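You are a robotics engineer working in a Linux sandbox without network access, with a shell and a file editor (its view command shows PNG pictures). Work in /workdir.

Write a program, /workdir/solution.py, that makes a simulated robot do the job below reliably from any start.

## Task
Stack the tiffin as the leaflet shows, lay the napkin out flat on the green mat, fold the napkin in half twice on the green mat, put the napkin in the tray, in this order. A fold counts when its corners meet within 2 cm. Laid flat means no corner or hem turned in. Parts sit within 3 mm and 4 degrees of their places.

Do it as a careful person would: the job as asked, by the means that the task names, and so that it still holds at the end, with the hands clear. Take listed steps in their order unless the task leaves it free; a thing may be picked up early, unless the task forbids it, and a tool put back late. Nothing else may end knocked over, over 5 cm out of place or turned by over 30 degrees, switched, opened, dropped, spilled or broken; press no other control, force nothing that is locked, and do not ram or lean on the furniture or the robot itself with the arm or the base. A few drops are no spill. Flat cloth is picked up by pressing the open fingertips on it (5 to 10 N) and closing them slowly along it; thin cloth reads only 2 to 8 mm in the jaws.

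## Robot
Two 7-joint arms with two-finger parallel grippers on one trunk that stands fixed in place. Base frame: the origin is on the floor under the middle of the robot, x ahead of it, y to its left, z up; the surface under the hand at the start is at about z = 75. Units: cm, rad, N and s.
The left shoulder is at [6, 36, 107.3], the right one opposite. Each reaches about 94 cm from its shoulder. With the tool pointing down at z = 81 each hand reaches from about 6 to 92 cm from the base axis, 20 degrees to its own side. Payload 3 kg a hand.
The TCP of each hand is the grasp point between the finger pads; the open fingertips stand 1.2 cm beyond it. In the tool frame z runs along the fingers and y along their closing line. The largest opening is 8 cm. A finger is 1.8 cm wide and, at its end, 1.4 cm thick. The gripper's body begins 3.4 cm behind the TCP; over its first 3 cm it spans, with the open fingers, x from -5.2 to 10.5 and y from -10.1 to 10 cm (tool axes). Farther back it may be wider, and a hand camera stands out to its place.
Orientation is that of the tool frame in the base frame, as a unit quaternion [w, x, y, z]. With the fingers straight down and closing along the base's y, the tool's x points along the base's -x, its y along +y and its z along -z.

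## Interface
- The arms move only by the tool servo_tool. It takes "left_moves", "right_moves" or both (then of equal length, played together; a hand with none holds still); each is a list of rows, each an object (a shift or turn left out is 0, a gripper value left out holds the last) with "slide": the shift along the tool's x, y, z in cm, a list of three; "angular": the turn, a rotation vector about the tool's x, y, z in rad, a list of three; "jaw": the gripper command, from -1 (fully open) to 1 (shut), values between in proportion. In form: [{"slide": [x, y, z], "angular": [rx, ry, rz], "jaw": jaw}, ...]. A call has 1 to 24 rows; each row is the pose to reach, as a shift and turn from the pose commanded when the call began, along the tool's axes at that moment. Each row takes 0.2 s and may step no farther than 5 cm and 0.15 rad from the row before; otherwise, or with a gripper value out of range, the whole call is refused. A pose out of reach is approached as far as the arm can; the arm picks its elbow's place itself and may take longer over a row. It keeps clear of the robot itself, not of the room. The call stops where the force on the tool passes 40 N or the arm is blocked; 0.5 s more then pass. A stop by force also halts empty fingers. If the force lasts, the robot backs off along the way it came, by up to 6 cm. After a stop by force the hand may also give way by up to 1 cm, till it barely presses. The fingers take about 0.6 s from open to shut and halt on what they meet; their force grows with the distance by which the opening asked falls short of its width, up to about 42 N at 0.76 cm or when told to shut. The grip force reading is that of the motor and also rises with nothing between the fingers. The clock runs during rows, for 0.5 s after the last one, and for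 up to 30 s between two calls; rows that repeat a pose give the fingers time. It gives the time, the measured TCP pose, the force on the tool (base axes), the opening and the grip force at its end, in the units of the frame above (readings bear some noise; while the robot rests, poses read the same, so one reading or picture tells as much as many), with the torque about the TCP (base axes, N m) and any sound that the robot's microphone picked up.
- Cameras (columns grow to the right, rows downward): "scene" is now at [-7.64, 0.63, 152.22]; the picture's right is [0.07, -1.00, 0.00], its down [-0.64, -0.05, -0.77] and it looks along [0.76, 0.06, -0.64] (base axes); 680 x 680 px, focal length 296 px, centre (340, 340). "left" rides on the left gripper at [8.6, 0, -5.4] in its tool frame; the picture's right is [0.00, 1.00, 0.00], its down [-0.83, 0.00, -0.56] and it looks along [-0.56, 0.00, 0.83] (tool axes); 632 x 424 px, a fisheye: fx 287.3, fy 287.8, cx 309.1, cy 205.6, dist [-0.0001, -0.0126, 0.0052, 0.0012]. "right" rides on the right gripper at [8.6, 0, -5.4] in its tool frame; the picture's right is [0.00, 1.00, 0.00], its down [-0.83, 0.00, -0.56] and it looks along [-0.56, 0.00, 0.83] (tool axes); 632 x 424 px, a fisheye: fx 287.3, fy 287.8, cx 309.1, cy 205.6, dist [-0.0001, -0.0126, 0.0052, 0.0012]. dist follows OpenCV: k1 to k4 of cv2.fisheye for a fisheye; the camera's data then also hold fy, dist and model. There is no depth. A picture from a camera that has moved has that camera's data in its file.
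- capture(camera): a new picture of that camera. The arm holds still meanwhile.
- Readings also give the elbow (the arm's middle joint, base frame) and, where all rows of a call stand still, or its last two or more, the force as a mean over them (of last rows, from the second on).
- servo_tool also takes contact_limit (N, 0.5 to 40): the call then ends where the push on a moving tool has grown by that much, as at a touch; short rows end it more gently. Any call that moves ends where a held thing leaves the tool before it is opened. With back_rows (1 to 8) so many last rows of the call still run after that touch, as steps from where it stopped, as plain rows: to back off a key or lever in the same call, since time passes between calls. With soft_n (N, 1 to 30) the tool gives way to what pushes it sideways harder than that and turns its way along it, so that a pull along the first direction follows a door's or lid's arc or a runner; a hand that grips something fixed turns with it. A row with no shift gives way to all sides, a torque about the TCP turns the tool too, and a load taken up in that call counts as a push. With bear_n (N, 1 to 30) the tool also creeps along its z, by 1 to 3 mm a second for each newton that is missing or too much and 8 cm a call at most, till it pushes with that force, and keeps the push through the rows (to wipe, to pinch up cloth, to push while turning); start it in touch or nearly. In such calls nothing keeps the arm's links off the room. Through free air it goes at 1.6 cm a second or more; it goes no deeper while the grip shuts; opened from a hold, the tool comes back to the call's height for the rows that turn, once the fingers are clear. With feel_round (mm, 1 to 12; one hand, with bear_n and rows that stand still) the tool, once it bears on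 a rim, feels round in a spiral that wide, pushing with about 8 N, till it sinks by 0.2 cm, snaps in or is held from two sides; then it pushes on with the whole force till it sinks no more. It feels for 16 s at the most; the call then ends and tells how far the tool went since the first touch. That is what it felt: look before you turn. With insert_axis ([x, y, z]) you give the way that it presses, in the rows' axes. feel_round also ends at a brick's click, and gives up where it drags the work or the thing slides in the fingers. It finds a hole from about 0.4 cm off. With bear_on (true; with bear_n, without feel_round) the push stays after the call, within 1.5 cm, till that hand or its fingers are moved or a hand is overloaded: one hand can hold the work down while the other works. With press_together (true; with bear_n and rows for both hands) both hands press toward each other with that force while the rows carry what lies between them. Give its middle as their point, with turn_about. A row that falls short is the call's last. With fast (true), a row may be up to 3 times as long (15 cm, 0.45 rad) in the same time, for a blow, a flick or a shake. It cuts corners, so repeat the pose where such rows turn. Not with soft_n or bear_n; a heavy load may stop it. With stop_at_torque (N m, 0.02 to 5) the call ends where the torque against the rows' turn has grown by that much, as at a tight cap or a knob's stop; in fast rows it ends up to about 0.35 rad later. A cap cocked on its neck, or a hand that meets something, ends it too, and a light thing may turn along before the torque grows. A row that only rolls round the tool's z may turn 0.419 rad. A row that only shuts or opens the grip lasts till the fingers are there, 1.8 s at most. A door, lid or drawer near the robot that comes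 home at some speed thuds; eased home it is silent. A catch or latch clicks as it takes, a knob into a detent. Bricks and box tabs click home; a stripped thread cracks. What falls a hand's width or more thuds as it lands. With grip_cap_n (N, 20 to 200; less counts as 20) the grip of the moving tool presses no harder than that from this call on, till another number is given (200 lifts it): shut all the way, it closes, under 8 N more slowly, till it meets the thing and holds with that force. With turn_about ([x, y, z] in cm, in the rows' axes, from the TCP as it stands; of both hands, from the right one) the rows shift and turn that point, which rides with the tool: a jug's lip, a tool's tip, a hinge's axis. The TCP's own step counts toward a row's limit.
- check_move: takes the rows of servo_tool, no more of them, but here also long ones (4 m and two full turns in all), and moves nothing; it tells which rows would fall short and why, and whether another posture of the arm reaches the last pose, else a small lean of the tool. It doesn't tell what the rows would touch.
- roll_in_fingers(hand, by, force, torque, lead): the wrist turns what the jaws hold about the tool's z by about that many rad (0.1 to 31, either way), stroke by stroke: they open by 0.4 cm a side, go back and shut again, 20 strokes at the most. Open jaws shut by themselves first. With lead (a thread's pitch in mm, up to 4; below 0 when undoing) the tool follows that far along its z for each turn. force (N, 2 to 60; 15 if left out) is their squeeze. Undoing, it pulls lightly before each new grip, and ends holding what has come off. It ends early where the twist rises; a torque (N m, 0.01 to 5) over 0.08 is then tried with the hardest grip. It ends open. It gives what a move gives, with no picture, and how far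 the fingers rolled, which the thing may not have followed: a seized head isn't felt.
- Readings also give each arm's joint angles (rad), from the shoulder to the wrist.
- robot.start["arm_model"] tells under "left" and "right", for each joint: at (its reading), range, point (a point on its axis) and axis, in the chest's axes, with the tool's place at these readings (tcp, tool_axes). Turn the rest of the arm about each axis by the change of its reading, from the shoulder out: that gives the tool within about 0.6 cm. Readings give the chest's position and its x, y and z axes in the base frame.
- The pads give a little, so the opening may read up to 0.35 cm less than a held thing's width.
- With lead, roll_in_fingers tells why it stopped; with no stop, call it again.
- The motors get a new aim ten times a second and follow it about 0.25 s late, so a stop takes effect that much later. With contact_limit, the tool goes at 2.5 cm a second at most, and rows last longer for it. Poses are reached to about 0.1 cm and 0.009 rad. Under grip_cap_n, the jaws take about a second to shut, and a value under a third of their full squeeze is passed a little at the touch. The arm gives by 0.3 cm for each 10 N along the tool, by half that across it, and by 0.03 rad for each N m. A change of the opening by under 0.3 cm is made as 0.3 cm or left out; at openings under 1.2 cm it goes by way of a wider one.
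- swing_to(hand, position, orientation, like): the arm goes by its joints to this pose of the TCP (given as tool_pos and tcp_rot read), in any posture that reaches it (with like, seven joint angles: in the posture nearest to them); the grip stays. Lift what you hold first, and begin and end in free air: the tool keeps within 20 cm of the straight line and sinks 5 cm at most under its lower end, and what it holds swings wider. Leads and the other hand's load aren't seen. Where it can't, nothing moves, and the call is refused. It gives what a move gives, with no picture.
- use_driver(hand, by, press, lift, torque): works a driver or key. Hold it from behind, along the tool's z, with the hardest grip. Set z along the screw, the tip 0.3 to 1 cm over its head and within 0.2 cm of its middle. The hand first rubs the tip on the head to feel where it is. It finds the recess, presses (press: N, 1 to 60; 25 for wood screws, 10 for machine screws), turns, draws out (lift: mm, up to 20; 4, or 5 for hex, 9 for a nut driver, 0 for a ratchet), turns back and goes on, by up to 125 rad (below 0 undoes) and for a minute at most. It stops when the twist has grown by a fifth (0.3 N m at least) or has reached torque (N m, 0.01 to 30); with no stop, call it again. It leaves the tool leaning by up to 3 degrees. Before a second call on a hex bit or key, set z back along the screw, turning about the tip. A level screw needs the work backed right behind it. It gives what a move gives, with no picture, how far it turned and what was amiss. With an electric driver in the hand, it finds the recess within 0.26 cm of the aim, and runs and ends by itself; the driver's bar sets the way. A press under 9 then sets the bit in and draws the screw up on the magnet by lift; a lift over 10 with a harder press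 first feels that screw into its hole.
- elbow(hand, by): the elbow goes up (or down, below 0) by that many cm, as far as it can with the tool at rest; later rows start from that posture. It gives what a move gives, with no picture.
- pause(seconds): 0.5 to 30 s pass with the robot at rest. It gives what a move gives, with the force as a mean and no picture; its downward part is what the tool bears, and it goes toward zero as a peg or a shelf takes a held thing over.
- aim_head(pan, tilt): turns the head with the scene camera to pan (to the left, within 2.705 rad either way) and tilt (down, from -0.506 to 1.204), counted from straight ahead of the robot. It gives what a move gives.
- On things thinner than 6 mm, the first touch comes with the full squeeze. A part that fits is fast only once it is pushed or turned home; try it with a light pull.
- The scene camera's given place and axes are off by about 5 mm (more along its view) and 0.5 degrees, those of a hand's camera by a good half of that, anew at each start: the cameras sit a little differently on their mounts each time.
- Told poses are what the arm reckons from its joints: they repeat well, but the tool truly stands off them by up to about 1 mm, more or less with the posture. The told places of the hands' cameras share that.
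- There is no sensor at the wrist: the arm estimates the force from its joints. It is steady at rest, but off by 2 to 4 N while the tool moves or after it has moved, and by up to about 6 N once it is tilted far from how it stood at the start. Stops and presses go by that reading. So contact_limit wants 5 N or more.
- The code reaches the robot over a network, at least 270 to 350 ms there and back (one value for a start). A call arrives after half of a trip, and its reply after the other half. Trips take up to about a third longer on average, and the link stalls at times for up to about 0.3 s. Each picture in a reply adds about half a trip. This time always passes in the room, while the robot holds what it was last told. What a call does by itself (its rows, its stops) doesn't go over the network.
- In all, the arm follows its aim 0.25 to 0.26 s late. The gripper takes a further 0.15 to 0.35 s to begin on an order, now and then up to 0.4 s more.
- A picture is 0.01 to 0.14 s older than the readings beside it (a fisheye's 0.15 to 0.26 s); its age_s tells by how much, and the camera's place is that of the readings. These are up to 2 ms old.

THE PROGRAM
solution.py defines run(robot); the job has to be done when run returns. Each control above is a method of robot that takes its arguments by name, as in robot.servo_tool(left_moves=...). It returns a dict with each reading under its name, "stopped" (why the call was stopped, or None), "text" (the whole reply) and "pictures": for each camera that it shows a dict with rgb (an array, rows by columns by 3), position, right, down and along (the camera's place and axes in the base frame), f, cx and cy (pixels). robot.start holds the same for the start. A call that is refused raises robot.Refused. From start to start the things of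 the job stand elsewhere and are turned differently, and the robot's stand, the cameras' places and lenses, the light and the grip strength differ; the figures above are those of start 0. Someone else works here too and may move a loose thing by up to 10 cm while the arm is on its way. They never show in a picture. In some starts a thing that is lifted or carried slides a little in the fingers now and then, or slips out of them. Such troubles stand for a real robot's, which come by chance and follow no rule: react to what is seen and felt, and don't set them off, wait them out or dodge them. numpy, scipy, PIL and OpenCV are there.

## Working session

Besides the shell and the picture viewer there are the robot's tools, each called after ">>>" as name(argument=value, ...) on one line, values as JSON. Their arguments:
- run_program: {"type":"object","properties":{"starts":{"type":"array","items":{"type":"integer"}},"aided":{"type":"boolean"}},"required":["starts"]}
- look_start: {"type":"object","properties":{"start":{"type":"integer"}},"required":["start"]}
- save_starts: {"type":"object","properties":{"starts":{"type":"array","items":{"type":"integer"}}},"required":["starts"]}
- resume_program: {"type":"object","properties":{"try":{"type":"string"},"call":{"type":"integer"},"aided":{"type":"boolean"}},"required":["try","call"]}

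Start 0 reads:
time_s: 0.0
left_tool_pos: [59.13, 34.86, 104.66]
left_tcp_rot: [0.0, -0.001, 1.0, 0.0]
left_wrist_force: [0.0, 0.0, 0.0]
left_wrist_torque: [0.0, 0.0, 0.0]
left_gripper_width: 8.0
left_finger_force: 0.0
left_joint angles: [0.024, -0.023, -0.003, 2.162, 0.0, 1.002, 0.023]
left_elbow: [13.51, 35.8, 139.11]
right_tool_pos: [55.73, -14.24, 105.55]
right_tcp_rot: [0.0, -0.001, 1.0, 0.0]
right_wrist_force: [0.0, 0.0, 0.0]
right_wrist_torque: [0.0, 0.0, 0.0]
right_gripper_width: 8.0
right_finger_force: 0.1
right_joint angles: [0.342, 0.002, 0.07, 2.108, 0.0, 1.031, 0.412]
right_elbow: [13.6, -32.7, 138.91]
chest position: [0.01, 0.01, 107.31]
chest axes: [[1.0, 0.0004, 0.0], [-0.0004, 1.0, 0.0], [0.0, 0.0, 1.0]]
head pan, tilt: [0.072, 0.696]
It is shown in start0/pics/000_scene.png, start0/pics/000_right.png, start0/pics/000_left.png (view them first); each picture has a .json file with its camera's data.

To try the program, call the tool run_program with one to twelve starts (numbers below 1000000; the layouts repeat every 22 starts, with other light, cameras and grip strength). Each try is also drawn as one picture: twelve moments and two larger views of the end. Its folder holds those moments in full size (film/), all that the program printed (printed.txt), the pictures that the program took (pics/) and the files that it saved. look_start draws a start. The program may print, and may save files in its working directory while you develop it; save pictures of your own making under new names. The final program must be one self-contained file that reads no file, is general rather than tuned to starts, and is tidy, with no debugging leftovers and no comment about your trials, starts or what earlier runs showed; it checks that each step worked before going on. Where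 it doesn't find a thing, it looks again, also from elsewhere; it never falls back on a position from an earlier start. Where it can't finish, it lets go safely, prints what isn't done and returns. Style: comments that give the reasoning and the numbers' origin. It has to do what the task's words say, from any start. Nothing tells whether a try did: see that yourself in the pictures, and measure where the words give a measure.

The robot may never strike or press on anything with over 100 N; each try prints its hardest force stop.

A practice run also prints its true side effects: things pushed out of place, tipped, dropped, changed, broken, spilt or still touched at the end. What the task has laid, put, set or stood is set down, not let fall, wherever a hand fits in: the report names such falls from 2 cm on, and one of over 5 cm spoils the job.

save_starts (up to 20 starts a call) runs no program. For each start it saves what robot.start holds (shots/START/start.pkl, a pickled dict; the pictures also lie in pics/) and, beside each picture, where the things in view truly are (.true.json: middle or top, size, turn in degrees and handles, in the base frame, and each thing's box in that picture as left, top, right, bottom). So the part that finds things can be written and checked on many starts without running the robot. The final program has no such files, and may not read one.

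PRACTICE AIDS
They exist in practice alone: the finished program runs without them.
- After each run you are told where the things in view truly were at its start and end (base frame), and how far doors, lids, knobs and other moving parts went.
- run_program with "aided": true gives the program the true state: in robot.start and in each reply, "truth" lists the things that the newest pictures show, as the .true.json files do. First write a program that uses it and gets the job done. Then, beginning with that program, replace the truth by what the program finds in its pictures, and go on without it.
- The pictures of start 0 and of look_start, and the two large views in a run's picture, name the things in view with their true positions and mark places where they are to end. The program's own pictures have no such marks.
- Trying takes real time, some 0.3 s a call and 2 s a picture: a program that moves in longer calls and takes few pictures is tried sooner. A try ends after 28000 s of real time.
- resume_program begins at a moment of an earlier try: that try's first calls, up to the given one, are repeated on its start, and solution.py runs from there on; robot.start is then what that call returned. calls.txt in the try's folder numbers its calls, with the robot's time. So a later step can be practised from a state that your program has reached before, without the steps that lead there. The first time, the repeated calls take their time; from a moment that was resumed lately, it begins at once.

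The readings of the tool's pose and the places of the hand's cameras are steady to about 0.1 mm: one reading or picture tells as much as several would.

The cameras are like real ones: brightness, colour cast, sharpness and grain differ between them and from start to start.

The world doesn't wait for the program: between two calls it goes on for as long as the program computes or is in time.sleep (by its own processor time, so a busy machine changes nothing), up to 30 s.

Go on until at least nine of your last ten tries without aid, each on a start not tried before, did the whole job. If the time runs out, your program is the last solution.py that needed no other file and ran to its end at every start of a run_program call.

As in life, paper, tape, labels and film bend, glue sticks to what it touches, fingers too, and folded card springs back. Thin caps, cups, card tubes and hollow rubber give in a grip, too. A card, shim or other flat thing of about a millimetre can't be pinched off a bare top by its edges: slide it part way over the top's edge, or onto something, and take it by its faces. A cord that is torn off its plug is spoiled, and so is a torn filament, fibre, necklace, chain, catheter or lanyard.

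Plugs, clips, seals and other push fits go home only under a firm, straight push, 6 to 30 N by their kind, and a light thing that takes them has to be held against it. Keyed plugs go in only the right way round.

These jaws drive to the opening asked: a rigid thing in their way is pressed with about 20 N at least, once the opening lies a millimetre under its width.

```bash
cd /workdir; ls -laR . | head -60; cat start0/pics/*.json; nproc; free -g; python3 -c "import cv2, numpy, scipy; print(cv2.__version__, numpy.__version__, scipy.__version__)"; pip list 2>/dev/null
```

```text
.:
total 16
drwxr-xr-x  4 agent agent 4096 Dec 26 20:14 .
drwxr-xr-x 22 root  root  4096 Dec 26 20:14 ..
drwxr-xr-x  2 agent agent 4096 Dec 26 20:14 pics
drwxr-xr-x  3 agent agent 4096 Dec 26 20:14 start0

./pics:
total 8
drwxr-xr-x 2 agent agent 4096 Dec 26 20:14 .
drwxr-xr-x 4 agent agent 4096 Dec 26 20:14 ..

./start0:
total 12
drwxr-xr-x 3 agent agent 4096 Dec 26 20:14 .
drwxr-xr-x 4 agent agent 4096 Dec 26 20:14 ..
drwxr-xr-x 2 agent agent 4096 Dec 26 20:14 pics

./start0/pics:
total 1392
drwxr-xr-x 2 agent agent   4096 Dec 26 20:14 .
drwxr-xr-x 3 agent agent   4096 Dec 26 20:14 ..
-rw-r--r-- 1 agent agent    268 Jan  1  1970 000_left.json
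-rw-r--r-- 1 agent agent 313966 Jan  1  1970 000_left.png
-rw-r--r-- 1 agent agent    269 Jan  1  1970 000_right.json
-rw-r--r-- 1 agent agent 382469 Jan  1  1970 000_right.png
-rw-r--r-- 1 agent agent    194 Jan  1  1970 000_scene.json
-rw-r--r-- 1 agent agent 703071 Jan  1  1970 000_scene.png
{"position": [50.54, 34.89, 110.09], "right": [-0.0017, 1.0, 0.0015], "down": [0.8265, 0.0006, 0.563], "along": [0.563, 0.0022, -0.8265], "f": 287.3, "cx": 309.1, "cy": 205.6, "fy": 287.8, "dist": [-0.0001, -0.0126, 0.0052, 0.0012], "model": "fisheye", "age_s": 0.174}{"position": [47.18, -14.2, 110.89], "right": [-0.0017, 1.0, 0.0011], "down": [0.8267, 0.0007, 0.5627], "along": [0.5627, 0.002, -0.8267], "f": 287.3, "cx": 309.1, "cy": 205.6, "fy": 287.8, "dist": [-0.0001, -0.0126, 0.0052, 0.0012], "model": "fisheye", "age_s": 0.191}{"position": [-7.64, 0.63, 152.22], "right": [0.0722, -0.9974, 0.0], "down": [-0.6403, -0.0463, -0.7667], "along": [0.7647, 0.0554, -0.642], "f": 295.9, "cx": 340.0, "cy": 340.0, "age_s": 0.081}2
               total        used        free      shared  buff/cache   available
Mem:               3           0           3           0           0           3
Swap:              0           0           0
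4.12.0 2.3.5 1.16.1
```

View /workdir/start0/pics/000_scene.png

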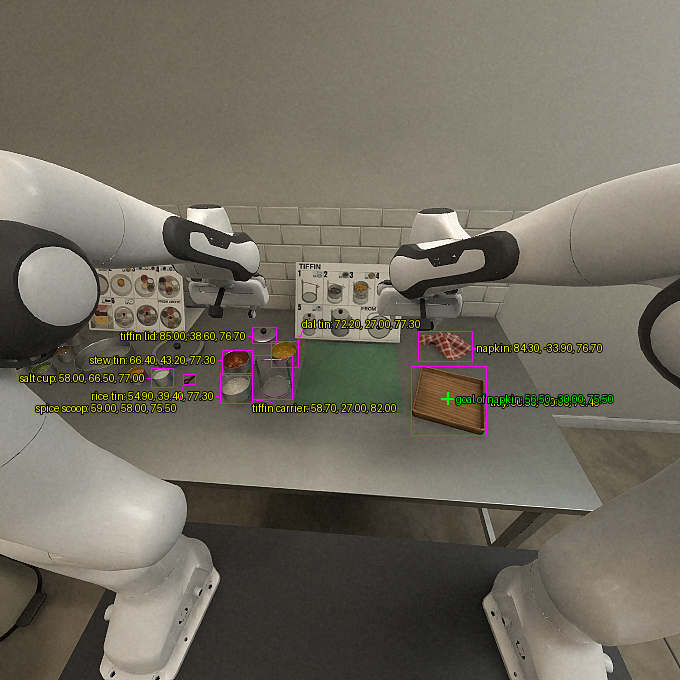

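View /workdir/start0/pics/000_right.png

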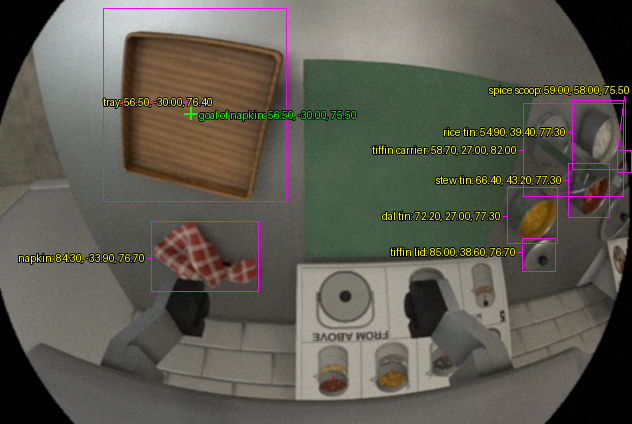

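View /workdir/start0/pics/000_left.png

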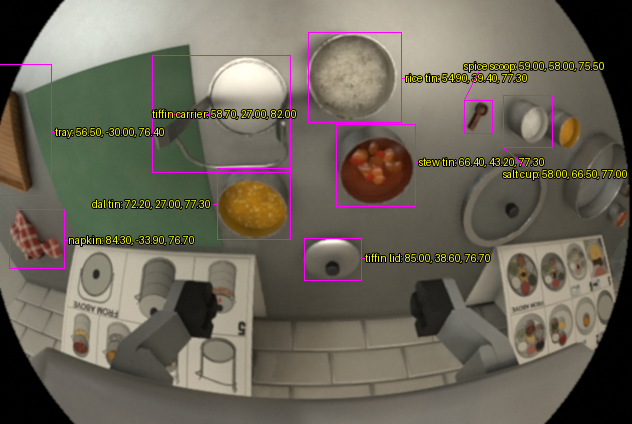

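>>> save_starts(starts=[0,1,2,3,4,5,6,7,8,9,10,11,12,13,14,15,16,17,18,19])

```text
shots/0: start.pkl, pics/000_scene.true.json, pics/000_right.true.json, pics/000_left.true.json
shots/1: start.pkl, pics/000_scene.true.json, pics/000_right.true.json, pics/000_left.true.json
shots/2: start.pkl, pics/000_scene.true.json, pics/000_right.true.json, pics/000_left.true.json
shots/3: start.pkl, pics/000_scene.true.json, pics/000_right.true.json, pics/000_left.true.json
shots/4: start.pkl, pics/000_scene.true.json, pics/000_right.true.json, pics/000_left.true.json
shots/5: start.pkl, pics/000_scene.true.json, pics/000_right.true.json, pics/000_left.true.json
shots/6: start.pkl, pics/000_scene.true.json, pics/000_right.true.json, pics/000_left.true.json
shots/7: start.pkl, pics/000_scene.true.json, pics/000_right.true.json, pics/000_left.true.json
shots/8: start.pkl, pics/000_scene.true.json, pics/000_right.true.json, pics/000_left.true.json
shots/9: start.pkl, pics/000_scene.true.json, pics/000_right.true.json, pics/000_left.true.json
shots/10: start.pkl, pics/000_scene.true.json, pics/000_right.true.json, pics/000_left.true.json
shots/11: start.pkl, pics/000_scene.true.json, pics/000_right.true.json, pics/000_left.true.json
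shots/12: start.pkl, pics/000_scene.true.json, pics/000_right.true.json, pics/000_left.true.json
shots/13: start.pkl, pics/000_scene.true.json, pics/000_right.true.json, pics/000_left.true.json
shots/14: start.pkl, pics/000_scene.true.json, pics/000_right.true.json, pics/000_left.true.json
shots/15: start.pkl, pics/000_scene.true.json, pics/000_right.true.json, pics/000_left.true.json
shots/16: start.pkl, pics/000_scene.true.json, pics/000_right.true.json, pics/000_left.true.json
shots/17: start.pkl, pics/000_scene.true.json, pics/000_right.true.json, pics/000_left.true.json
shots/18: start.pkl, pics/000_scene.true.json, pics/000_right.true.json, pics/000_left.true.json
shots/19: start.pkl, pics/000_scene.true.json, pics/000_right.true.json, pics/000_left.true.json
```

>>> save_starts(starts=[20,21,22,23])

```text
shots/20: start.pkl, pics/000_scene.true.json, pics/000_right.true.json, pics/000_left.true.json
shots/21: start.pkl, pics/000_scene.true.json, pics/000_right.true.json, pics/000_left.true.json
shots/22: start.pkl, pics/000_scene.true.json, pics/000_right.true.json, pics/000_left.true.json
shots/23: start.pkl, pics/000_scene.true.json, pics/000_right.true.json, pics/000_left.true.json
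```

```bash
cd /workdir; ls shots/0/pics; cat shots/0/pics/000_scene.true.json; echo; python3 -c "
import pickle
d=pickle.load(open('shots/0/start.pkl','rb'))
for k,v in d.items():
    if k=='pictures':
        for c,p in v.items(): print(c,{kk:(vv if kk!='rgb' else vv.shape) for kk,vv in p.items()})
    else: print(k,':',v)
"
```

```text
000_left.json
000_left.png
000_left.true.json
000_right.json
000_right.png
000_right.true.json
000_scene.json
000_scene.png
000_scene.true.json
{"time_s": 0.0, "things": [{"name": "rice tin", "centre": [54.9, 39.4, 77.3], "size": [9.6, 9.6, 4.6], "yaw": -90.0, "tilt": 0, "foot_top_z": [75.0, 79.6], "box": [220, 373, 252, 403]}, {"name": "dal tin", "centre": [72.2, 27.0, 77.3], "size": [9.6, 9.6, 4.6], "yaw": -91.0, "tilt": 0, "foot_top_z": [75.0, 79.6], "box": [271, 341, 298, 367]}, {"name": "stew tin", "centre": [66.4, 43.2, 77.3], "size": [9.6, 9.6, 4.6], "yaw": -89.0, "tilt": 0, "foot_top_z": [75.0, 79.6], "box": [222, 350, 252, 375]}, {"name": "tiffin lid", "centre": [85.0, 38.6, 76.7], "size": [9.6, 9.6, 3.5], "yaw": -87.0, "tilt": 0, "foot_top_z": [75.0, 78.5], "box": [252, 327, 276, 343]}, {"name": "napkin", "centre": [84.3, -33.9, 76.7], "corners": [[74.8, -33.7, 75.4], [80.8, -43.4, 76.9], [91.6, -40.3, 75.1], [87.9, -24.3, 75.5]], "top_z": 80.7, "own_corners": [[83.0, -24.0, 75.3], [88.5, -30.8, 75.1], [91.6, -40.3, 75.1], [76.8, -33.1, 75.1]], "lies_open": 0.26, "box": [418, 331, 472, 361]}, {"name": "green mat", "top": [66.5, 2.5, 75.2], "size": [34.8, 32.4], "yaw": 90.0}, {"name": "tray", "top": [56.5, -30.0, 75.5], "size": [19.8, 19.8], "yaw": -106.0}, {"name": "tiffin carrier", "centre": [58.7, 27.0, 82.0], "size": [11.3, 11.7, 14.0], "yaw": -90.0, "tilt": 0, "foot_top_z": [75.0, 89.0], "box": [252, 355, 292, 399]}, {"name":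 "tray", "centre": [56.5, -30.0, 76.4], "size": [21.0, 21.0, 2.8], "yaw": -106.0, "tilt": 0, "foot_top_z": [75.0, 77.8], "box": [411, 366, 486, 435]}, {"name": "spice scoop", "centre": [59.0, 58.0, 75.5], "size": [4.4, 2.0, 1.0], "yaw": -20.0, "tilt": 0, "foot_top_z": [75.0, 76.1], "box": [183, 374, 195, 384]}, {"name": "salt cup", "centre": [58.0, 66.5, 77.0], "size": [5.6, 5.6, 4.0], "yaw": -90.0, "tilt": 0, "foot_top_z": [75.0, 79.0], "box": [151, 368, 173, 387]}]}
stopped : None
text : time_s: 0.0
left_tool_pos: [59.13, 34.86, 104.66]
left_tcp_rot: [0.0, -0.001, 1.0, 0.0]
left_wrist_force: [0.0, 0.0, 0.0]
left_wrist_torque: [0.0, 0.0, 0.0]
left_gripper_width: 8.0
left_finger_force: 0.0
left_joint angles: [0.024, -0.023, -0.003, 2.162, 0.0, 1.002, 0.023]
left_elbow: [13.51, 35.8, 139.11]
right_tool_pos: [55.73, -14.24, 105.55]
right_tcp_rot: [0.0, -0.001, 1.0, 0.0]
right_wrist_force: [0.0, 0.0, 0.0]
right_wrist_torque: [0.0, 0.0, 0.0]
right_gripper_width: 8.0
right_finger_force: 0.1
right_joint angles: [0.342, 0.002, 0.07, 2.108, 0.0, 1.031, 0.412]
right_elbow: [13.6, -32.7, 138.91]
chest position: [0.01, 0.01, 107.31]
chest axes: [[1.0, 0.0004, 0.0], [-0.0004, 1.0, 0.0], [0.0, 0.0, 1.0]]
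head pan, tilt: [0.072, 0.696]
time_s : 0.0
left_tool_pos : [59.13, 34.86, 104.66]
left_tcp_rot : [0.0, -0.001, 1.0, 0.0]
left_wrist_force : [0.0, 0.0, 0.0]
left_wrist_torque : [0.0, 0.0, 0.0]
left_gripper_width : 8.0
left_finger_force : 0.0
left_joint angles : [0.024, -0.023, -0.003, 2.162, 0.0, 1.002, 0.023]
left_elbow : [13.51, 35.8, 139.11]
right_tool_pos : [55.73, -14.24, 105.55]
right_tcp_rot : [0.0, -0.001, 1.0, 0.0]
right_wrist_force : [0.0, 0.0, 0.0]
right_wrist_torque : [0.0, 0.0, 0.0]
right_gripper_width : 8.0
right_finger_force : 0.1
right_joint angles : [0.342, 0.002, 0.07, 2.108, 0.0, 1.031, 0.412]
right_elbow : [13.6, -32.7, 138.91]
chest position : [0.01, 0.01, 107.31]
chest axes : [[1.0, 0.0004, 0.0], [-0.0004, 1.0, 0.0], [0.0, 0.0, 1.0]]
head pan, tilt : [0.072, 0.696]
scene {'position': array([ -7.64,   0.63, 152.22]), 'right': array([ 0.0722, -0.9974,  0.    ]), 'down': array([-0.6403, -0.0463, -0.7667]), 'along': array([ 0.7647,  0.0554, -0.642 ]), 'f': 295.9, 'cx': 340.0, 'cy': 340.0, 'age_s': 0.081, 'rgb': (680, 680, 3)}
right {'position': array([ 47.18, -14.2 , 110.89]), 'right': array([-0.0017,  1.    ,  0.0011]), 'down': array([8.267e-01, 7.000e-04, 5.627e-01]), 'along': array([ 0.5627,  0.002 , -0.8267]), 'f': 287.3, 'cx': 309.1, 'cy': 205.6, 'fy': 287.8, 'dist': array([-0.0001, -0.0126,  0.0052,  0.0012]), 'model': 'fisheye', 'age_s': 0.191, 'rgb': (424, 632, 3)}
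left {'position': array([ 50.54,  34.89, 110.09]), 'right': array([-0.0017,  1.    ,  0.0015]), 'down': array([8.265e-01, 6.000e-04, 5.630e-01]), 'along': array([ 0.563 ,  0.0022, -0.8265]), 'f': 287.3, 'cx': 309.1, 'cy': 205.6, 'fy': 287.8, 'dist': array([-0.0001, -0.0126,  0.0052,  0.0012]), 'model': 'fisheye', 'age_s': 0.174, 'rgb': (424, 632, 3)}
arm_model : {'left': {'at': [0.02478, -0.02199, -0.00297, 2.16176, 0.0, 1.00164, 0.02234], 'range': [[-2.86234, 2.86234], [-1.72788, 1.72788], [-2.86234, 2.86234], [0.10472, 3.03687], [-2.86234, 2.86234], [-0.57596, 3.12414], [-3.64774, 2.07694]], 'point': [[6.0, 36.0, 0.0], [6.0, 36.0, 0.0], [5.3, 36.02, 31.59], [13.55, 35.84, 31.77], [50.34, 35.03, 18.04], [50.34, 35.03, 18.04], [59.14, 34.84, 7.34]], 'axis': [[0.0, 0.0, -1.0], [0.0249, 0.9997, 0.0], [0.0221, -0.0005, -0.9998], [0.0218, 0.9998, -0.0001], [-0.8423, 0.0184, 0.5388], [0.0219, 0.9998, 0.0], [-0.0002, 0.0, 1.0]], 'slides': [False, False, False, False, False, False, False], 'tcp': [59.14, 34.84, -2.66], 'tool_axes': [[-1.0, -0.0005, -0.0002], [-0.0005, 1.0, 0.0], [0.0002, 0.0, -1.0]]}, 'right': {'at': [0.34243, 0.00157, 0.06981, 2.10871, -0.00052, 1.03184, 0.4119], 'range': [[-2.86234, 2.86234], [-1.72788, 1.72788], [-2.86234, 2.86234], [0.10472, 3.03687], [-2.86234, 2.86234], [-0.57596, 3.12414], [-3.64774, 2.07694]], 'point': [[6.0, -36.0, 0.0], [6.0, -36.0, 0.0], [6.05, -35.98, 31.6], [13.61, -32.68, 31.59], [47.67, -17.77, 18.94], [47.67, -17.77, 18.94], [55.73, -14.25, 8.24]], 'axis': [[0.0, 0.0, 1.0], [-0.3358, 0.9419, 0.0], [0.0015, 0.0005, 1.0], [-0.4008, 0.9162, 0.0001], [0.7861, 0.3439, -0.5137], [-0.401, 0.9161, -0.0003], [-0.0003, -0.0005, -1.0]], 'slides': [False, False, False, False, False, False, False], 'tcp': [55.73, -14.25, -1.76], 'tool_axes':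 [[-1.0, -0.0008, 0.0003], [-0.0008, 1.0, -0.0005], [-0.0003, -0.0005, -1.0]]}}
```

```bash
cd /workdir; mkdir -p v; python3 -c "
from PIL import Image, ImageDraw
for g in range(2):
    W=Image.new('RGB',(3*620,4*330))
    for i in range(12):
        s=g*12+i
        im=Image.open(f'shots/{s}/pics/000_scene.png').crop((100,220,580,475)).resize((620,330),Image.LANCZOS)
        ImageDraw.Draw(im).text((5,5),str(s),fill=(255,255,0))
        W.paste(im,((i%3)*620,(i//3)*330))
    W.save(f'v/all{g}.png')
"
```

```text
(no output)
```

View /workdir/v/all0.png

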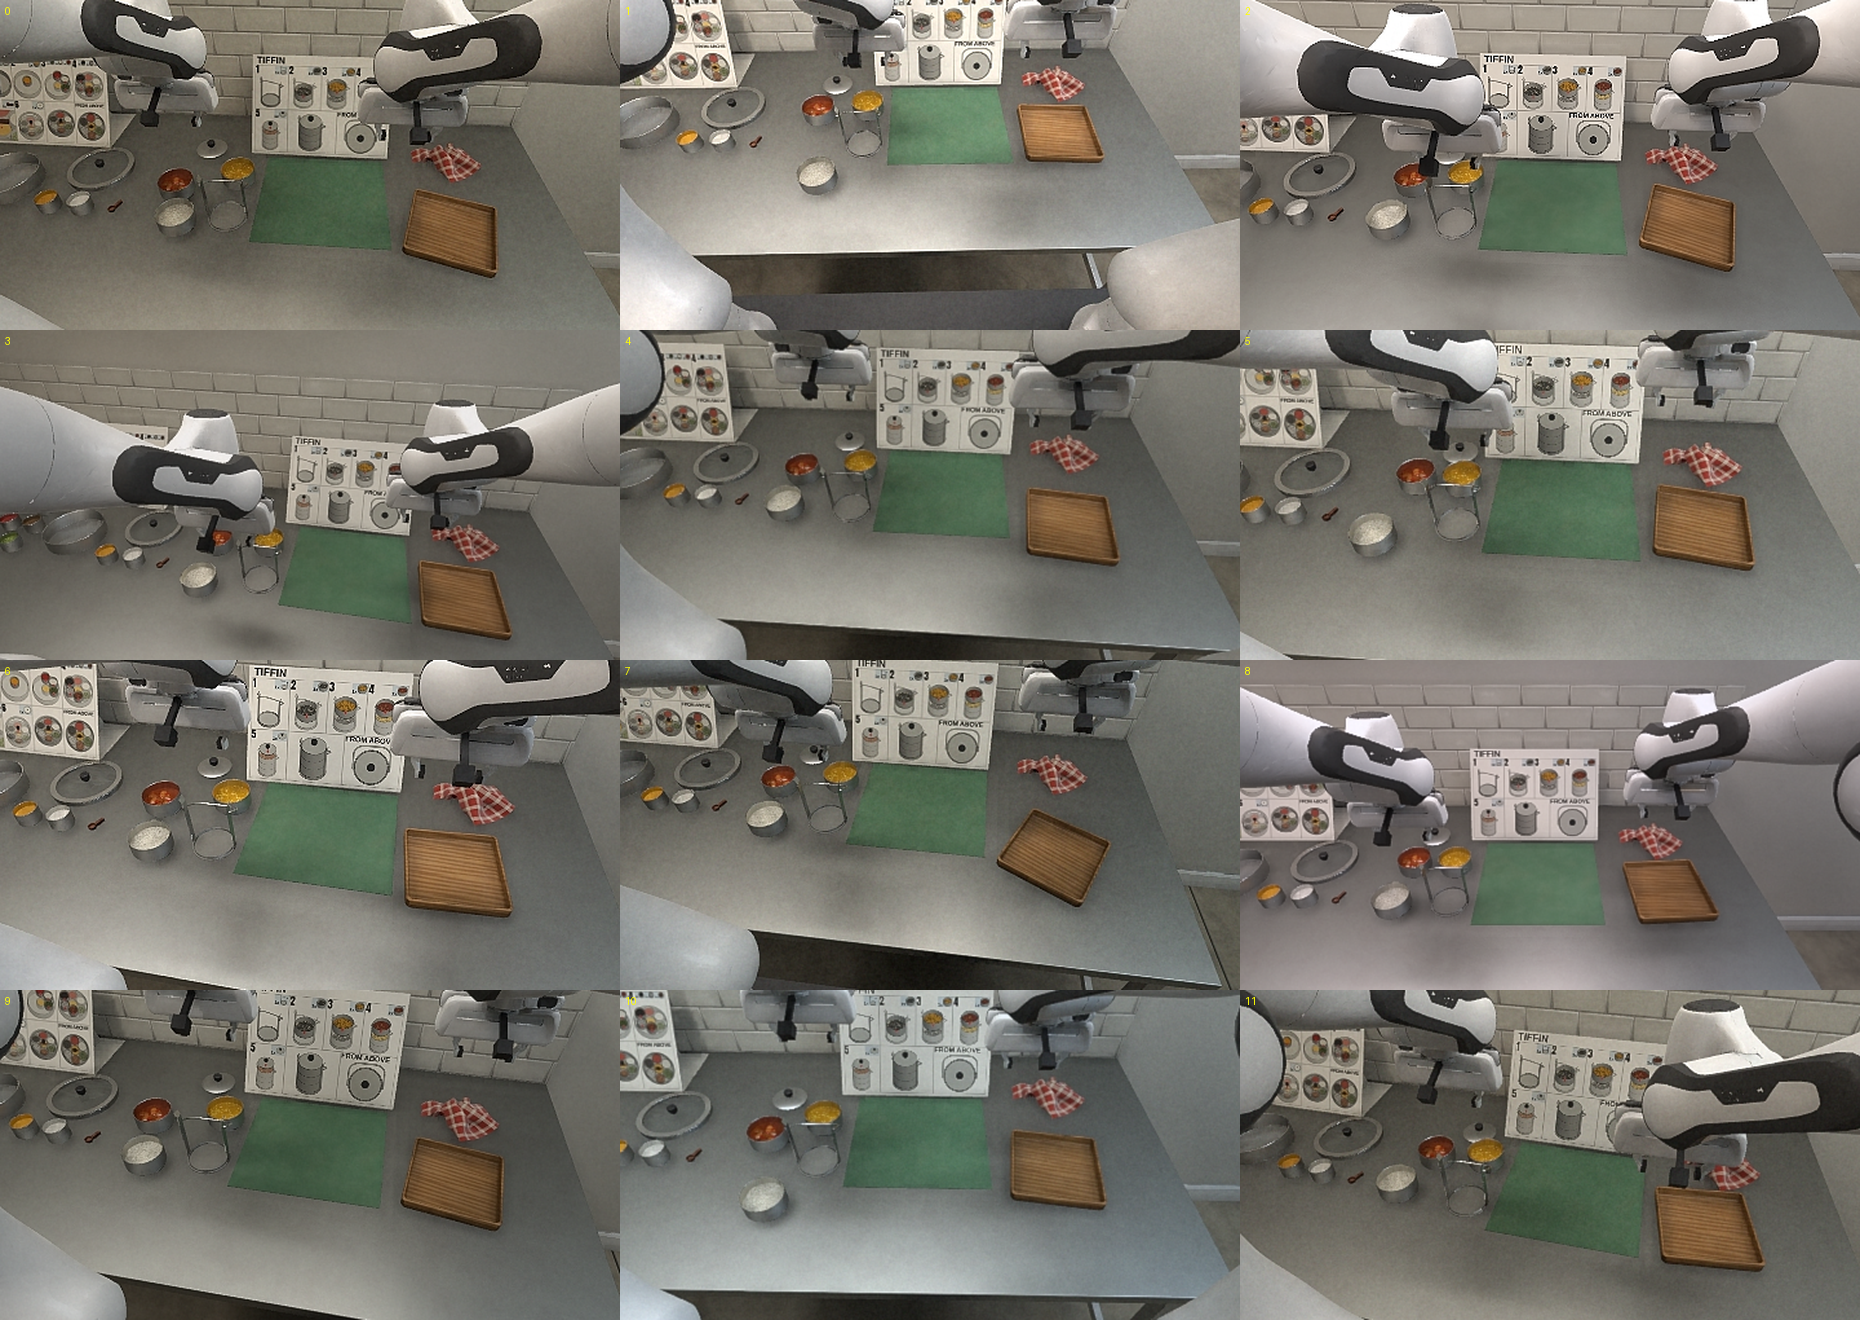

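View /workdir/v/all1.png

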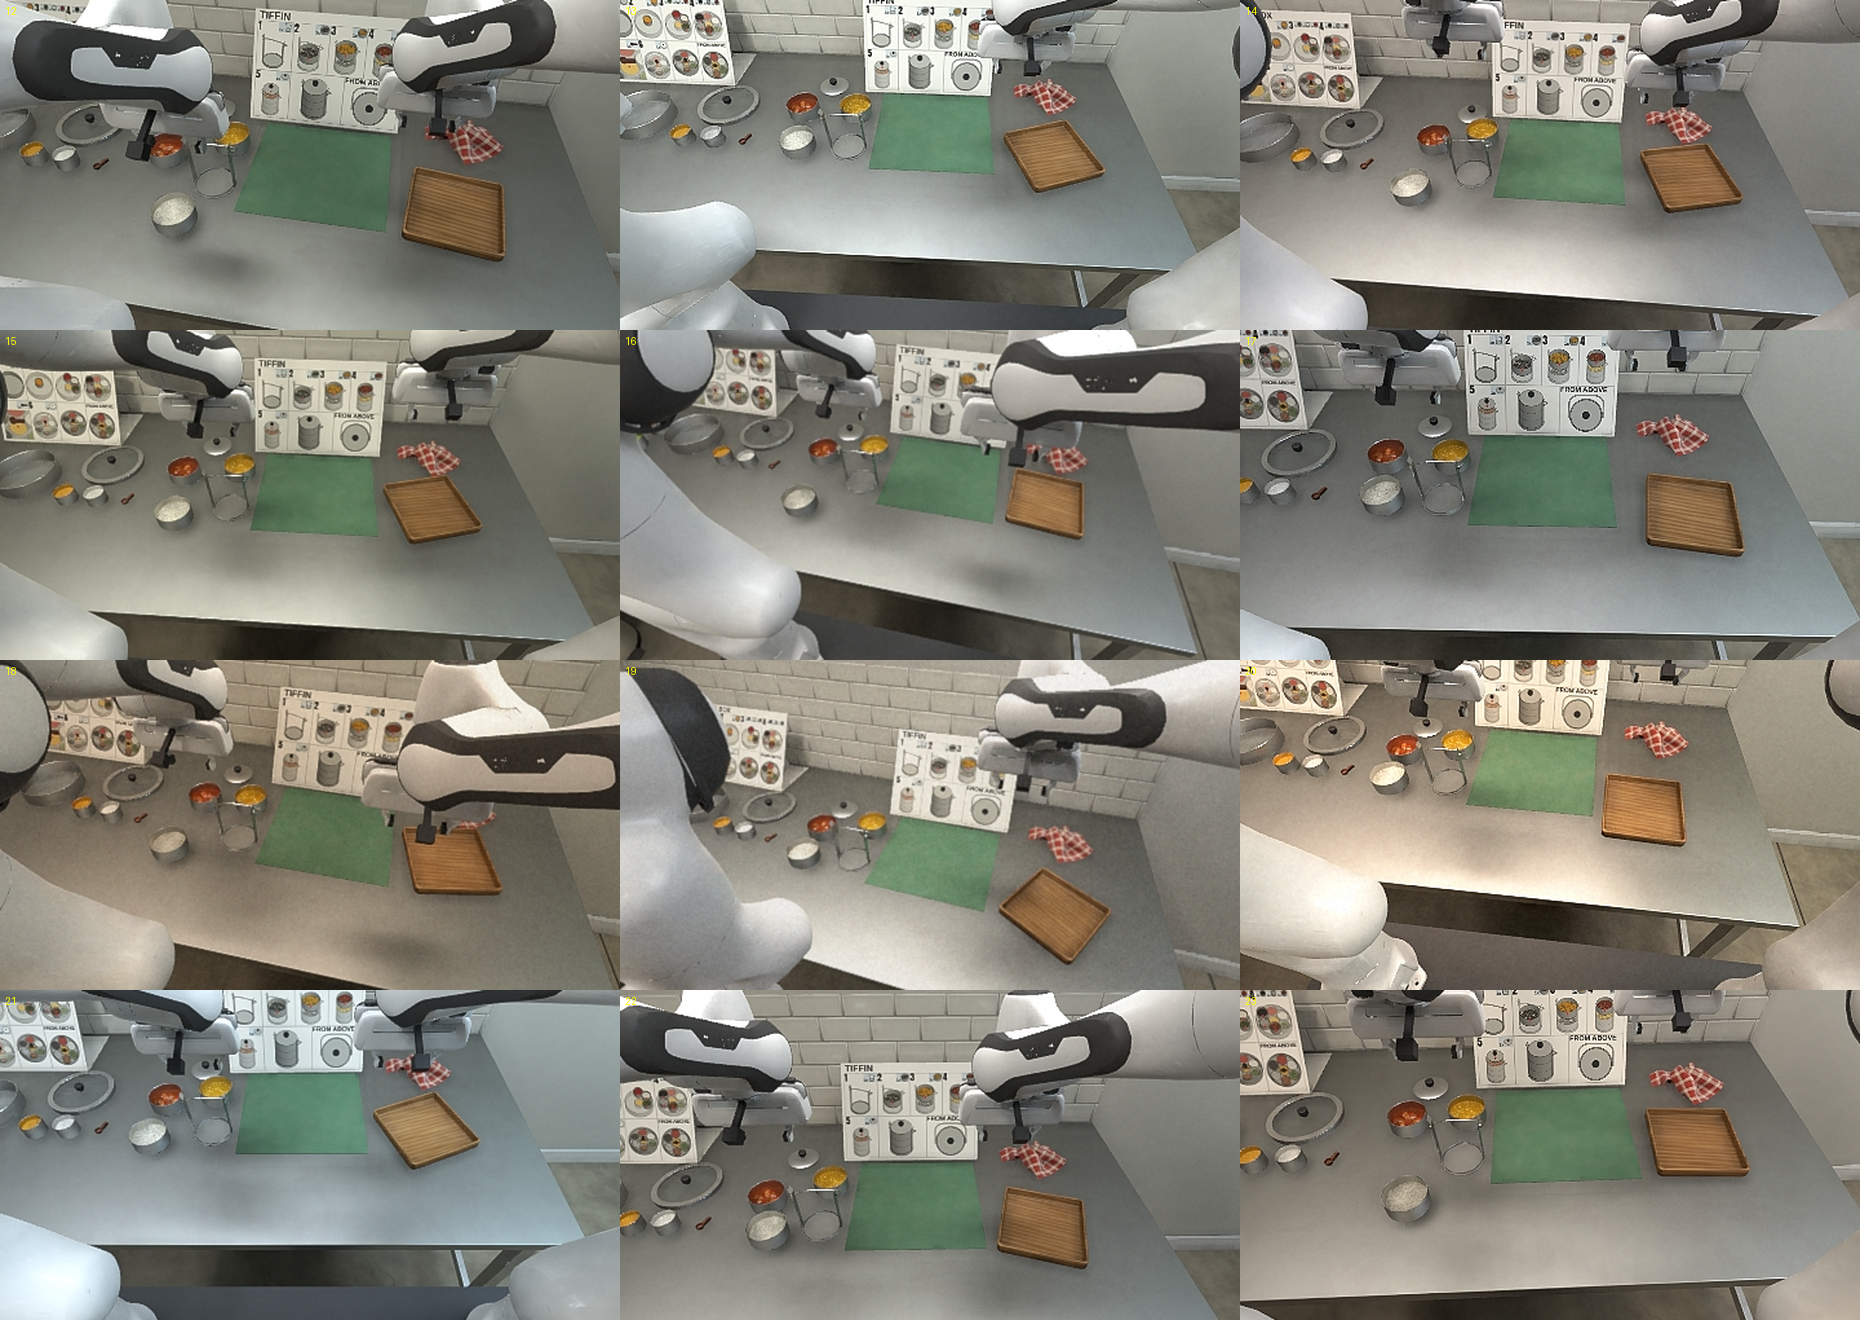

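```bash
cd /workdir; python3 -c "
import json,pickle
for s in range(24):
    T={}
    for c in ['scene','left','right']:
        for t in json.load(open(f'shots/{s}/pics/000_{c}.true.json'))['things']:
            T[t['name']+('_top' if 'top' in t else '')]=t
    d=pickle.load(open(f'shots/{s}/start.pkl','rb'))
    print('==',s,d['left_tool_pos'],d['right_tool_pos'],d['chest position'],d['head pan, tilt'])
    for k,t in T.items():
        if k=='napkin': print('  ',k,t['centre'],t['own_corners'],t['lies_open'],t['top_z'])
        elif k!='tray_top': print('  ',k,t.get('centre',t.get('top')),t['size'],t['yaw'])
" | head -150
```

```text
== 0 [59.13, 34.86, 104.66] [55.73, -14.24, 105.55] [0.01, 0.01, 107.31] [0.072, 0.696]
   rice tin [54.9, 39.4, 77.3] [9.6, 9.6, 4.6] -90.0
   dal tin [72.2, 27.0, 77.3] [9.6, 9.6, 4.6] -91.0
   stew tin [66.4, 43.2, 77.3] [9.6, 9.6, 4.6] -89.0
   tiffin lid [85.0, 38.6, 76.7] [9.6, 9.6, 3.5] -87.0
   napkin [84.3, -33.9, 76.7] [[83.0, -24.0, 75.3], [88.5, -30.8, 75.1], [91.6, -40.3, 75.1], [76.8, -33.1, 75.1]] 0.26 80.7
   green mat_top [66.5, 2.5, 75.2] [34.8, 32.4] 90.0
   tiffin carrier [58.7, 27.0, 82.0] [11.3, 11.7, 14.0] -90.0
   tray [56.5, -30.0, 76.4] [21.0, 21.0, 2.8] -106.0
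   spice scoop [59.0, 58.0, 75.5] [4.4, 2.0, 1.0] -20.0
   salt cup [58.0, 66.5, 77.0] [5.6, 5.6, 4.0] -90.0
== 1 [61.46, 13.73, 101.01] [52.52, -26.03, 109.05] [0.01, -0.02, 107.31] [-0.026, 0.888]
   rice tin [45.2, 27.4, 77.3] [9.6, 9.6, 4.6] -92.0
   dal tin [71.8, 16.8, 77.3] [9.6, 9.6, 4.6] -92.0
   stew tin [69.9, 31.5, 77.3] [9.6, 9.6, 4.6] -76.0
   tiffin lid [84.2, 28.3, 76.7] [9.6, 9.6, 3.5] -78.0
   napkin [84.4, -43.9, 76.7] [[83.0, -34.0, 75.3], [88.5, -40.8, 75.1], [91.6, -50.3, 75.1], [76.8, -43.1, 75.1]] 0.26 80.7
   green mat_top [66.6, -7.5, 75.2] [34.8, 32.4] 90.0
   tiffin carrier [58.7, 17.0, 82.0] [11.3, 11.7, 14.0] -90.0
   tray [60.5, -39.4, 76.4] [21.0, 21.0, 2.8] -93.0
   tiffin leaflet [93.7, -5.5, 88.3] [42.0, 19.3, 26.5] -90.0
   spice scoop [59.0, 48.0, 75.5] [4.4, 2.0, 1.0] -20.0
== 2 [47.79, 21.63, 104.25] [57.42, -26.45, 103.53] [-0.01, 0.01, 107.31] [0.052, 0.682]
   rice tin [56.4, 43.0, 77.3] [9.6, 9.6, 4.6] -68.0
   dal tin [72.5, 27.0, 77.3] [9.6, 9.6, 4.6] -90.0
   stew tin [70.7, 41.3, 77.3] [9.6, 9.6, 4.6] -95.0
   tiffin lid [84.5, 35.0, 76.7] [9.6, 9.6, 3.5] -77.0
   napkin [84.3, -33.9, 76.7] [[83.0, -24.0, 75.3], [88.5, -30.8, 75.1], [91.6, -40.3, 75.1], [76.8, -33.1, 75.1]] 0.26 80.7
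   green mat_top [66.5, 2.5, 75.2] [34.8, 32.4] 90.0
   tray [59.4, -30.8, 76.4] [21.0, 21.0, 2.8] -108.0
   tiffin carrier [58.7, 27.0, 82.0] [11.3, 11.7, 14.0] -90.0
== 3 [44.12, 27.73, 103.07] [59.07, -14.85, 101.98] [-0.01, 0.01, 107.29] [0.161, 0.581]
   rice tin [53.2, 43.3, 77.3] [9.6, 9.6, 4.6] -68.0
   dal tin [71.3, 28.1, 77.3] [9.6, 9.6, 4.6] -91.0
   stew tin [69.2, 44.3, 77.3] [9.6, 9.6, 4.6] -98.0
   tiffin lid [86.0, 34.3, 76.7] [9.6, 9.6, 3.5] -83.0
   napkin [84.3, -33.9, 76.7] [[83.0, -24.0, 75.3], [88.5, -30.8, 75.1], [91.6, -40.3, 75.1], [76.8, -33.1, 75.1]] 0.26 80.7
   green mat_top [66.5, 2.5, 75.2] [34.8, 32.4] 90.0
   tiffin carrier [58.7, 27.0, 82.0] [11.3, 11.7, 14.0] -90.0
   tray [59.9, -28.2, 76.4] [21.0, 21.0, 2.8] -92.0
   tiffin leaflet [93.7, 4.5, 88.3] [42.0, 19.3, 26.5] -90.0
   spice scoop [59.0, 58.0, 75.5] [4.4, 2.0, 1.0] -20.0
== 4 [63.12, 28.23, 106.8] [50.82, -19.46, 110.29] [0.0, -0.0, 107.32] [0.066, 0.777]
   rice tin [56.5, 44.5, 77.3] [9.6, 9.6, 4.6] -115.0
   dal tin [72.5, 27.0, 77.3] [9.6, 9.6, 4.6] -90.0
   stew tin [70.0, 43.8, 77.3] [9.6, 9.6, 4.6] -79.0
   tiffin lid [85.9, 33.6, 76.7] [9.6, 9.6, 3.5] -106.0
   napkin [84.3, -33.9, 76.7] [[83.0, -24.0, 75.3], [88.5, -30.8, 75.1], [91.6, -40.3, 75.1], [76.8, -33.1, 75.1]] 0.26 80.7
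   green mat_top [66.5, 2.5, 75.2] [34.8, 32.4] 90.0
   tiffin carrier [58.7, 27.0, 82.0] [11.3, 11.7, 14.0] -90.0
   tray [54.6, -29.9, 76.4] [21.0, 21.0, 2.8] -96.0
   spice scoop [59.0, 58.0, 75.5] [4.4, 2.0, 1.0] -20.0
   tiffin leaflet [92.6, 3.3, 88.3] [42.0, 19.3, 26.5] -91.0
== 5 [53.45, 21.54, 103.99] [64.7, -20.25, 106.69] [-0.01, -0.0, 107.31] [0.063, 0.756]
   rice tin [52.0, 44.4, 77.3] [9.6, 9.6, 4.6] -82.0
   dal tin [71.5, 28.4, 77.3] [9.6, 9.6, 4.6] -91.0
   stew tin [71.7, 40.2, 77.3] [9.6, 9.6, 4.6] -88.0
   tiffin lid [84.1, 31.9, 76.7] [9.6, 9.6, 3.5] -94.0
   napkin [84.3, -33.9, 76.7] [[83.0, -24.0, 75.3], [88.5, -30.8, 75.1], [91.6, -40.3, 75.1], [76.8, -33.1, 75.1]] 0.26 80.7
   green mat_top [66.5, 2.5, 75.2] [34.8, 32.4] 90.0
   tiffin carrier [58.7, 27.0, 82.0] [11.3, 11.7, 14.0] -90.0
   tray [60.7, -29.5, 76.4] [21.0, 21.0, 2.8] -99.0
   tiffin leaflet [92.6, 3.9, 88.3] [42.0, 19.3, 26.5] -90.0
== 6 [52.91, 33.05, 108.18] [51.24, -10.35, 107.68] [0.01, -0.01, 107.31] [0.175, 0.763]
   rice tin [54.4, 50.8, 77.3] [9.6, 9.6, 4.6] -113.0
   dal tin [72.5, 37.0, 77.3] [9.6, 9.6, 4.6] -90.0
   stew tin [68.7, 54.4, 77.3] [9.6, 9.6, 4.6] -95.0
   tiffin lid [86.0, 46.8, 76.7] [9.6, 9.6, 3.5] -118.0
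   napkin [84.3, -23.9, 76.7] [[83.0, -14.0, 75.3], [88.5, -20.8, 75.1], [91.6, -30.3, 75.1], [76.8, -23.1, 75.1]] 0.26 80.7
   green mat_top [66.5, 12.5, 75.2] [34.8, 32.4] 90.0
   tiffin carrier [58.7, 37.0, 82.0] [11.3, 11.7, 14.0] -90.0
   tray [58.6, -17.7, 76.4] [21.0, 21.0, 2.8] -87.0
== 7 [51.16, 35.21, 102.49] [59.8, -17.6, 107.5] [0.01, -0.0, 107.32] [0.131, 0.801]
   rice tin [54.2, 51.7, 77.3] [9.6, 9.6, 4.6] -97.0
   dal tin [72.5, 37.0, 77.3] [9.6, 9.6, 4.6] -90.0
   stew tin [68.6, 53.9, 77.3] [9.6, 9.6, 4.6] -72.0
   tiffin lid [84.0, 49.1, 76.7] [9.6, 9.6, 3.5] -97.0
   napkin [84.3, -23.9, 76.7] [[83.0, -14.0, 75.3], [88.5, -20.8, 75.1], [91.6, -30.3, 75.1], [76.8, -23.1, 75.1]] 0.26 80.7
   green mat_top [66.5, 12.5, 75.2] [34.8, 32.4] 90.0
   tiffin carrier [58.7, 37.0, 82.0] [11.3, 11.7, 14.0] -90.0
   tray [52.4, -21.6, 76.4] [21.0, 21.0, 2.8] -118.0
   spice scoop [59.0, 68.0, 75.5] [4.4, 2.0, 1.0] -20.0
== 8 [55.36, 32.25, 100.88] [60.61, -27.61, 103.62] [0.0, -0.01, 107.29] [0.003, 0.635]
   rice tin [56.4, 41.8, 77.3] [9.6, 9.6, 4.6] -64.0
   dal tin [71.3, 27.9, 77.3] [9.6, 9.6, 4.6] -89.0
   stew tin [71.3, 40.2, 77.3] [9.6, 9.6, 4.6] -90.0
   tiffin lid [85.7, 38.0, 76.7] [9.6, 9.6, 3.5] -92.0
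   napkin [84.3, -33.9, 76.7] [[83.0, -24.0, 75.3], [88.5, -30.8, 75.1], [91.6, -40.3, 75.1], [76.8, -33.1, 75.1]] 0.26 80.7
   green mat_top [66.5, 2.5, 75.2] [34.8, 32.4] 90.0
   tiffin carrier [58.7, 27.0, 82.0] [11.3, 11.7, 14.0] -90.0
   tray [61.4, -33.6, 76.4] [21.0, 21.0, 2.8] -87.0
   spice scoop [59.0, 58.0, 75.5] [4.4, 2.0, 1.0] -20.0
   salt cup [58.0, 66.5, 77.0] [5.6, 5.6, 4.0] -90.0
== 9 [59.93, 32.64, 108.95] [65.6, -19.61, 107.05] [-0.02, -0.01, 107.3] [0.168, 0.801]
   rice tin [54.0, 51.2, 77.3] [9.6, 9.6, 4.6] -81.0
   dal tin [71.9, 36.9, 77.3] [9.6, 9.6, 4.6] -95.0
   stew tin [67.6, 55.0, 77.3] [9.6, 9.6, 4.6] -85.0
   tiffin lid [86.3, 44.0, 76.7] [9.6, 9.6, 3.5] -101.0
   napkin [84.3, -23.9, 76.7] [[83.0, -14.0, 75.3], [88.5, -20.8, 75.1], [91.6, -30.3, 75.1], [76.8, -23.1, 75.1]] 0.26 80.7
   green mat_top [66.5, 12.5, 75.2] [34.8, 32.4] 90.0
   tiffin carrier [58.7, 37.0, 82.0] [11.3, 11.7, 14.0] -90.0
   tray [60.3, -21.1, 76.4] [21.0, 21.0, 2.8] -99.0
== 10 [61.85, 24.0, 107.94] [61.95, -20.71, 102.47] [0.01, -0.01, 107.29] [0.007, 0.813]
   rice tin [44.8, 36.0, 77.3] [9.6, 9.6, 4.6] -104.0
   dal tin [71.4, 27.9, 77.3] [9.6, 9.6, 4.6] -87.0
   stew tin [64.9, 40.9, 77.3] [9.6, 9.6, 4.6] -107.0
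   tiffin lid [81.0, 39.8, 76.7] [9.6, 9.6, 3.5] -93.0
   napkin [84.3, -33.9, 76.7] [[83.0, -24.0, 75.3], [88.5, -30.8, 75.1], [91.6, -40.3, 75.1], [76.8, -33.1, 75.1]] 0.26 80.7
   green mat_top [66.5, 2.5, 75.2] [34.8, 32.4] 90.0
   tray [56.2, -30.4, 76.4] [21.0, 21.0, 2.8] -97.0
   tiffin carrier [58.7, 27.0, 82.0] [11.3, 11.7, 14.0] -90.0
   tiffin leaflet [93.2, 4.2, 88.3] [42.0, 19.3, 26.5] -90.0
== 11 [57.09, 35.65, 105.87] [48.0, -6.66, 103.54] [0.0, -0.01, 107.31] [0.213, 0.691]
   rice tin [57.8, 55.1, 77.3] [9.6, 9.6, 4.6] -117.0
   dal tin [72.5, 37.0, 77.3] [9.6, 9.6, 4.6] -90.0
   stew tin [70.9, 50.3, 77.3] [9.6, 9.6, 4.6] -94.0
   tiffin lid [83.8, 43.1, 76.7] [9.6, 9.6, 3.5] -94.0
   napkin [84.3, -23.9, 76.7] [[83.0, -14.0, 75.3], [88.5, -20.8, 75.1], [91.6, -30.3, 75.1], [76.8, -23.1, 75.1]] 0.26 80.7
   green mat_top [66.5, 12.5, 75.2] [34.8, 32.4] 90.0
   tiffin carrier [58.7, 37.0, 82.0] [11.3, 11.7, 14.0] -90.0
   tray [61.3, -19.0, 76.4] [21.0, 21.0, 2.8] -84.0
   spice scoop [59.0, 68.0, 75.5] [4.4, 2.0, 1.0] -20.0
== 12 [41.63, 34.06, 103.13] [57.26, -9.49, 100.93] [-0.01, 0.02, 107.3] [0.176, 0.759]
   rice tin [45.5, 41.8, 77.3] [9.6, 9.6, 4.6] -103.0
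   dal tin [72.0, 36.9, 77.3] [9.6, 9.6, 4.6] -94.0
   stew tin [65.0, 52.2, 77.3] [9.6, 9.6, 4.6] -55.0
   tiffin lid [85.8, 45.4, 76.7] [9.6, 9.6, 3.5] -125.0
   napkin [84.3, -23.9, 76.7] [[83.0, -14.0, 75.3], [88.5, -20.9, 75.1], [91.6, -30.3, 75.1], [76.7, -23.1, 75.1]] 0.26 80.7
   green mat_top [66.5, 12.5, 75.2] [34.8, 32.4] 90.0
   tray [57.9, -19.8, 76.4] [21.0, 21.0, 2.8] -97.0
   tiffin carrier [58.7, 37.0, 82.0] [11.3, 11.7, 14.0] -90.0
== 13 [34.94, 66.51, 104.18] [59.27, -17.09, 103.35] [0.01, -0.01, 107.3] [0.056, 0.866]
   rice tin [56.9, 41.1, 77.3] [9.6, 9.6, 4.6] -65.0
   dal tin [72.1, 27.1, 77.3] [9.6, 9.6, 4.6] -92.0
   stew tin [71.7, 43.6, 77.3] [9.6, 9.6, 4.6] -87.0
   tiffin lid [84.9, 37.3, 76.7] [9.6, 9.6, 3.5] -71.0
   napkin [84.3, -33.9, 76.7] [[83.0, -24.0, 75.3], [88.5, -30.9, 75.1], [91.6, -40.3, 75.1], [76.7, -33.1, 75.1]] 0.26 80.7
   green mat_top [66.5, 2.5, 75.2] [34.8, 32.4] 90.0
   tray [57.4, -31.5, 76.4] [21.0, 21.0, 2.8] -71.0
   salt cup [58.1, 66.5, 77.0] [5.6, 5.6, 4.0] -90.0
   turmeric cup [58.1, 75.5, 77.0] [5.6, 5.6, 4.0] -90.0
   spice scoop [59.1, 58.0, 75.5] [4.4, 2.0, 1.0] -20.0
   tiffin leaflet [92.8, 5.2, 88.3] [42.0, 19.3, 26.5] -90.0
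== 14 [61.14, 25.19, 110.96] [60.13, -20.57, 102.09] [0.01, -0.02, 107.3] [0.082, 0.789]
   rice tin [49.9, 41.2, 77.3] [9.6, 9.6, 4.6] -125.0
   dal tin [72.5, 27.0, 77.3] [9.6, 9.6, 4.6] -90.0
   stew tin [68.5, 40.7, 77.3] [9.6, 9.6, 4.6] -85.0
   tiffin lid [83.7, 33.0, 76.7] [9.6, 9.6, 3.5] -85.0
   napkin [84.3, -33.9, 76.7] [[83.0, -24.0, 75.3], [88.5, -30.8, 75.1], [91.6, -40.3, 75.1], [76.8, -33.1, 75.1]] 0.26 80.7
   green mat_top [66.5, 2.5, 75.2] [34.8, 32.4] 90.0
```

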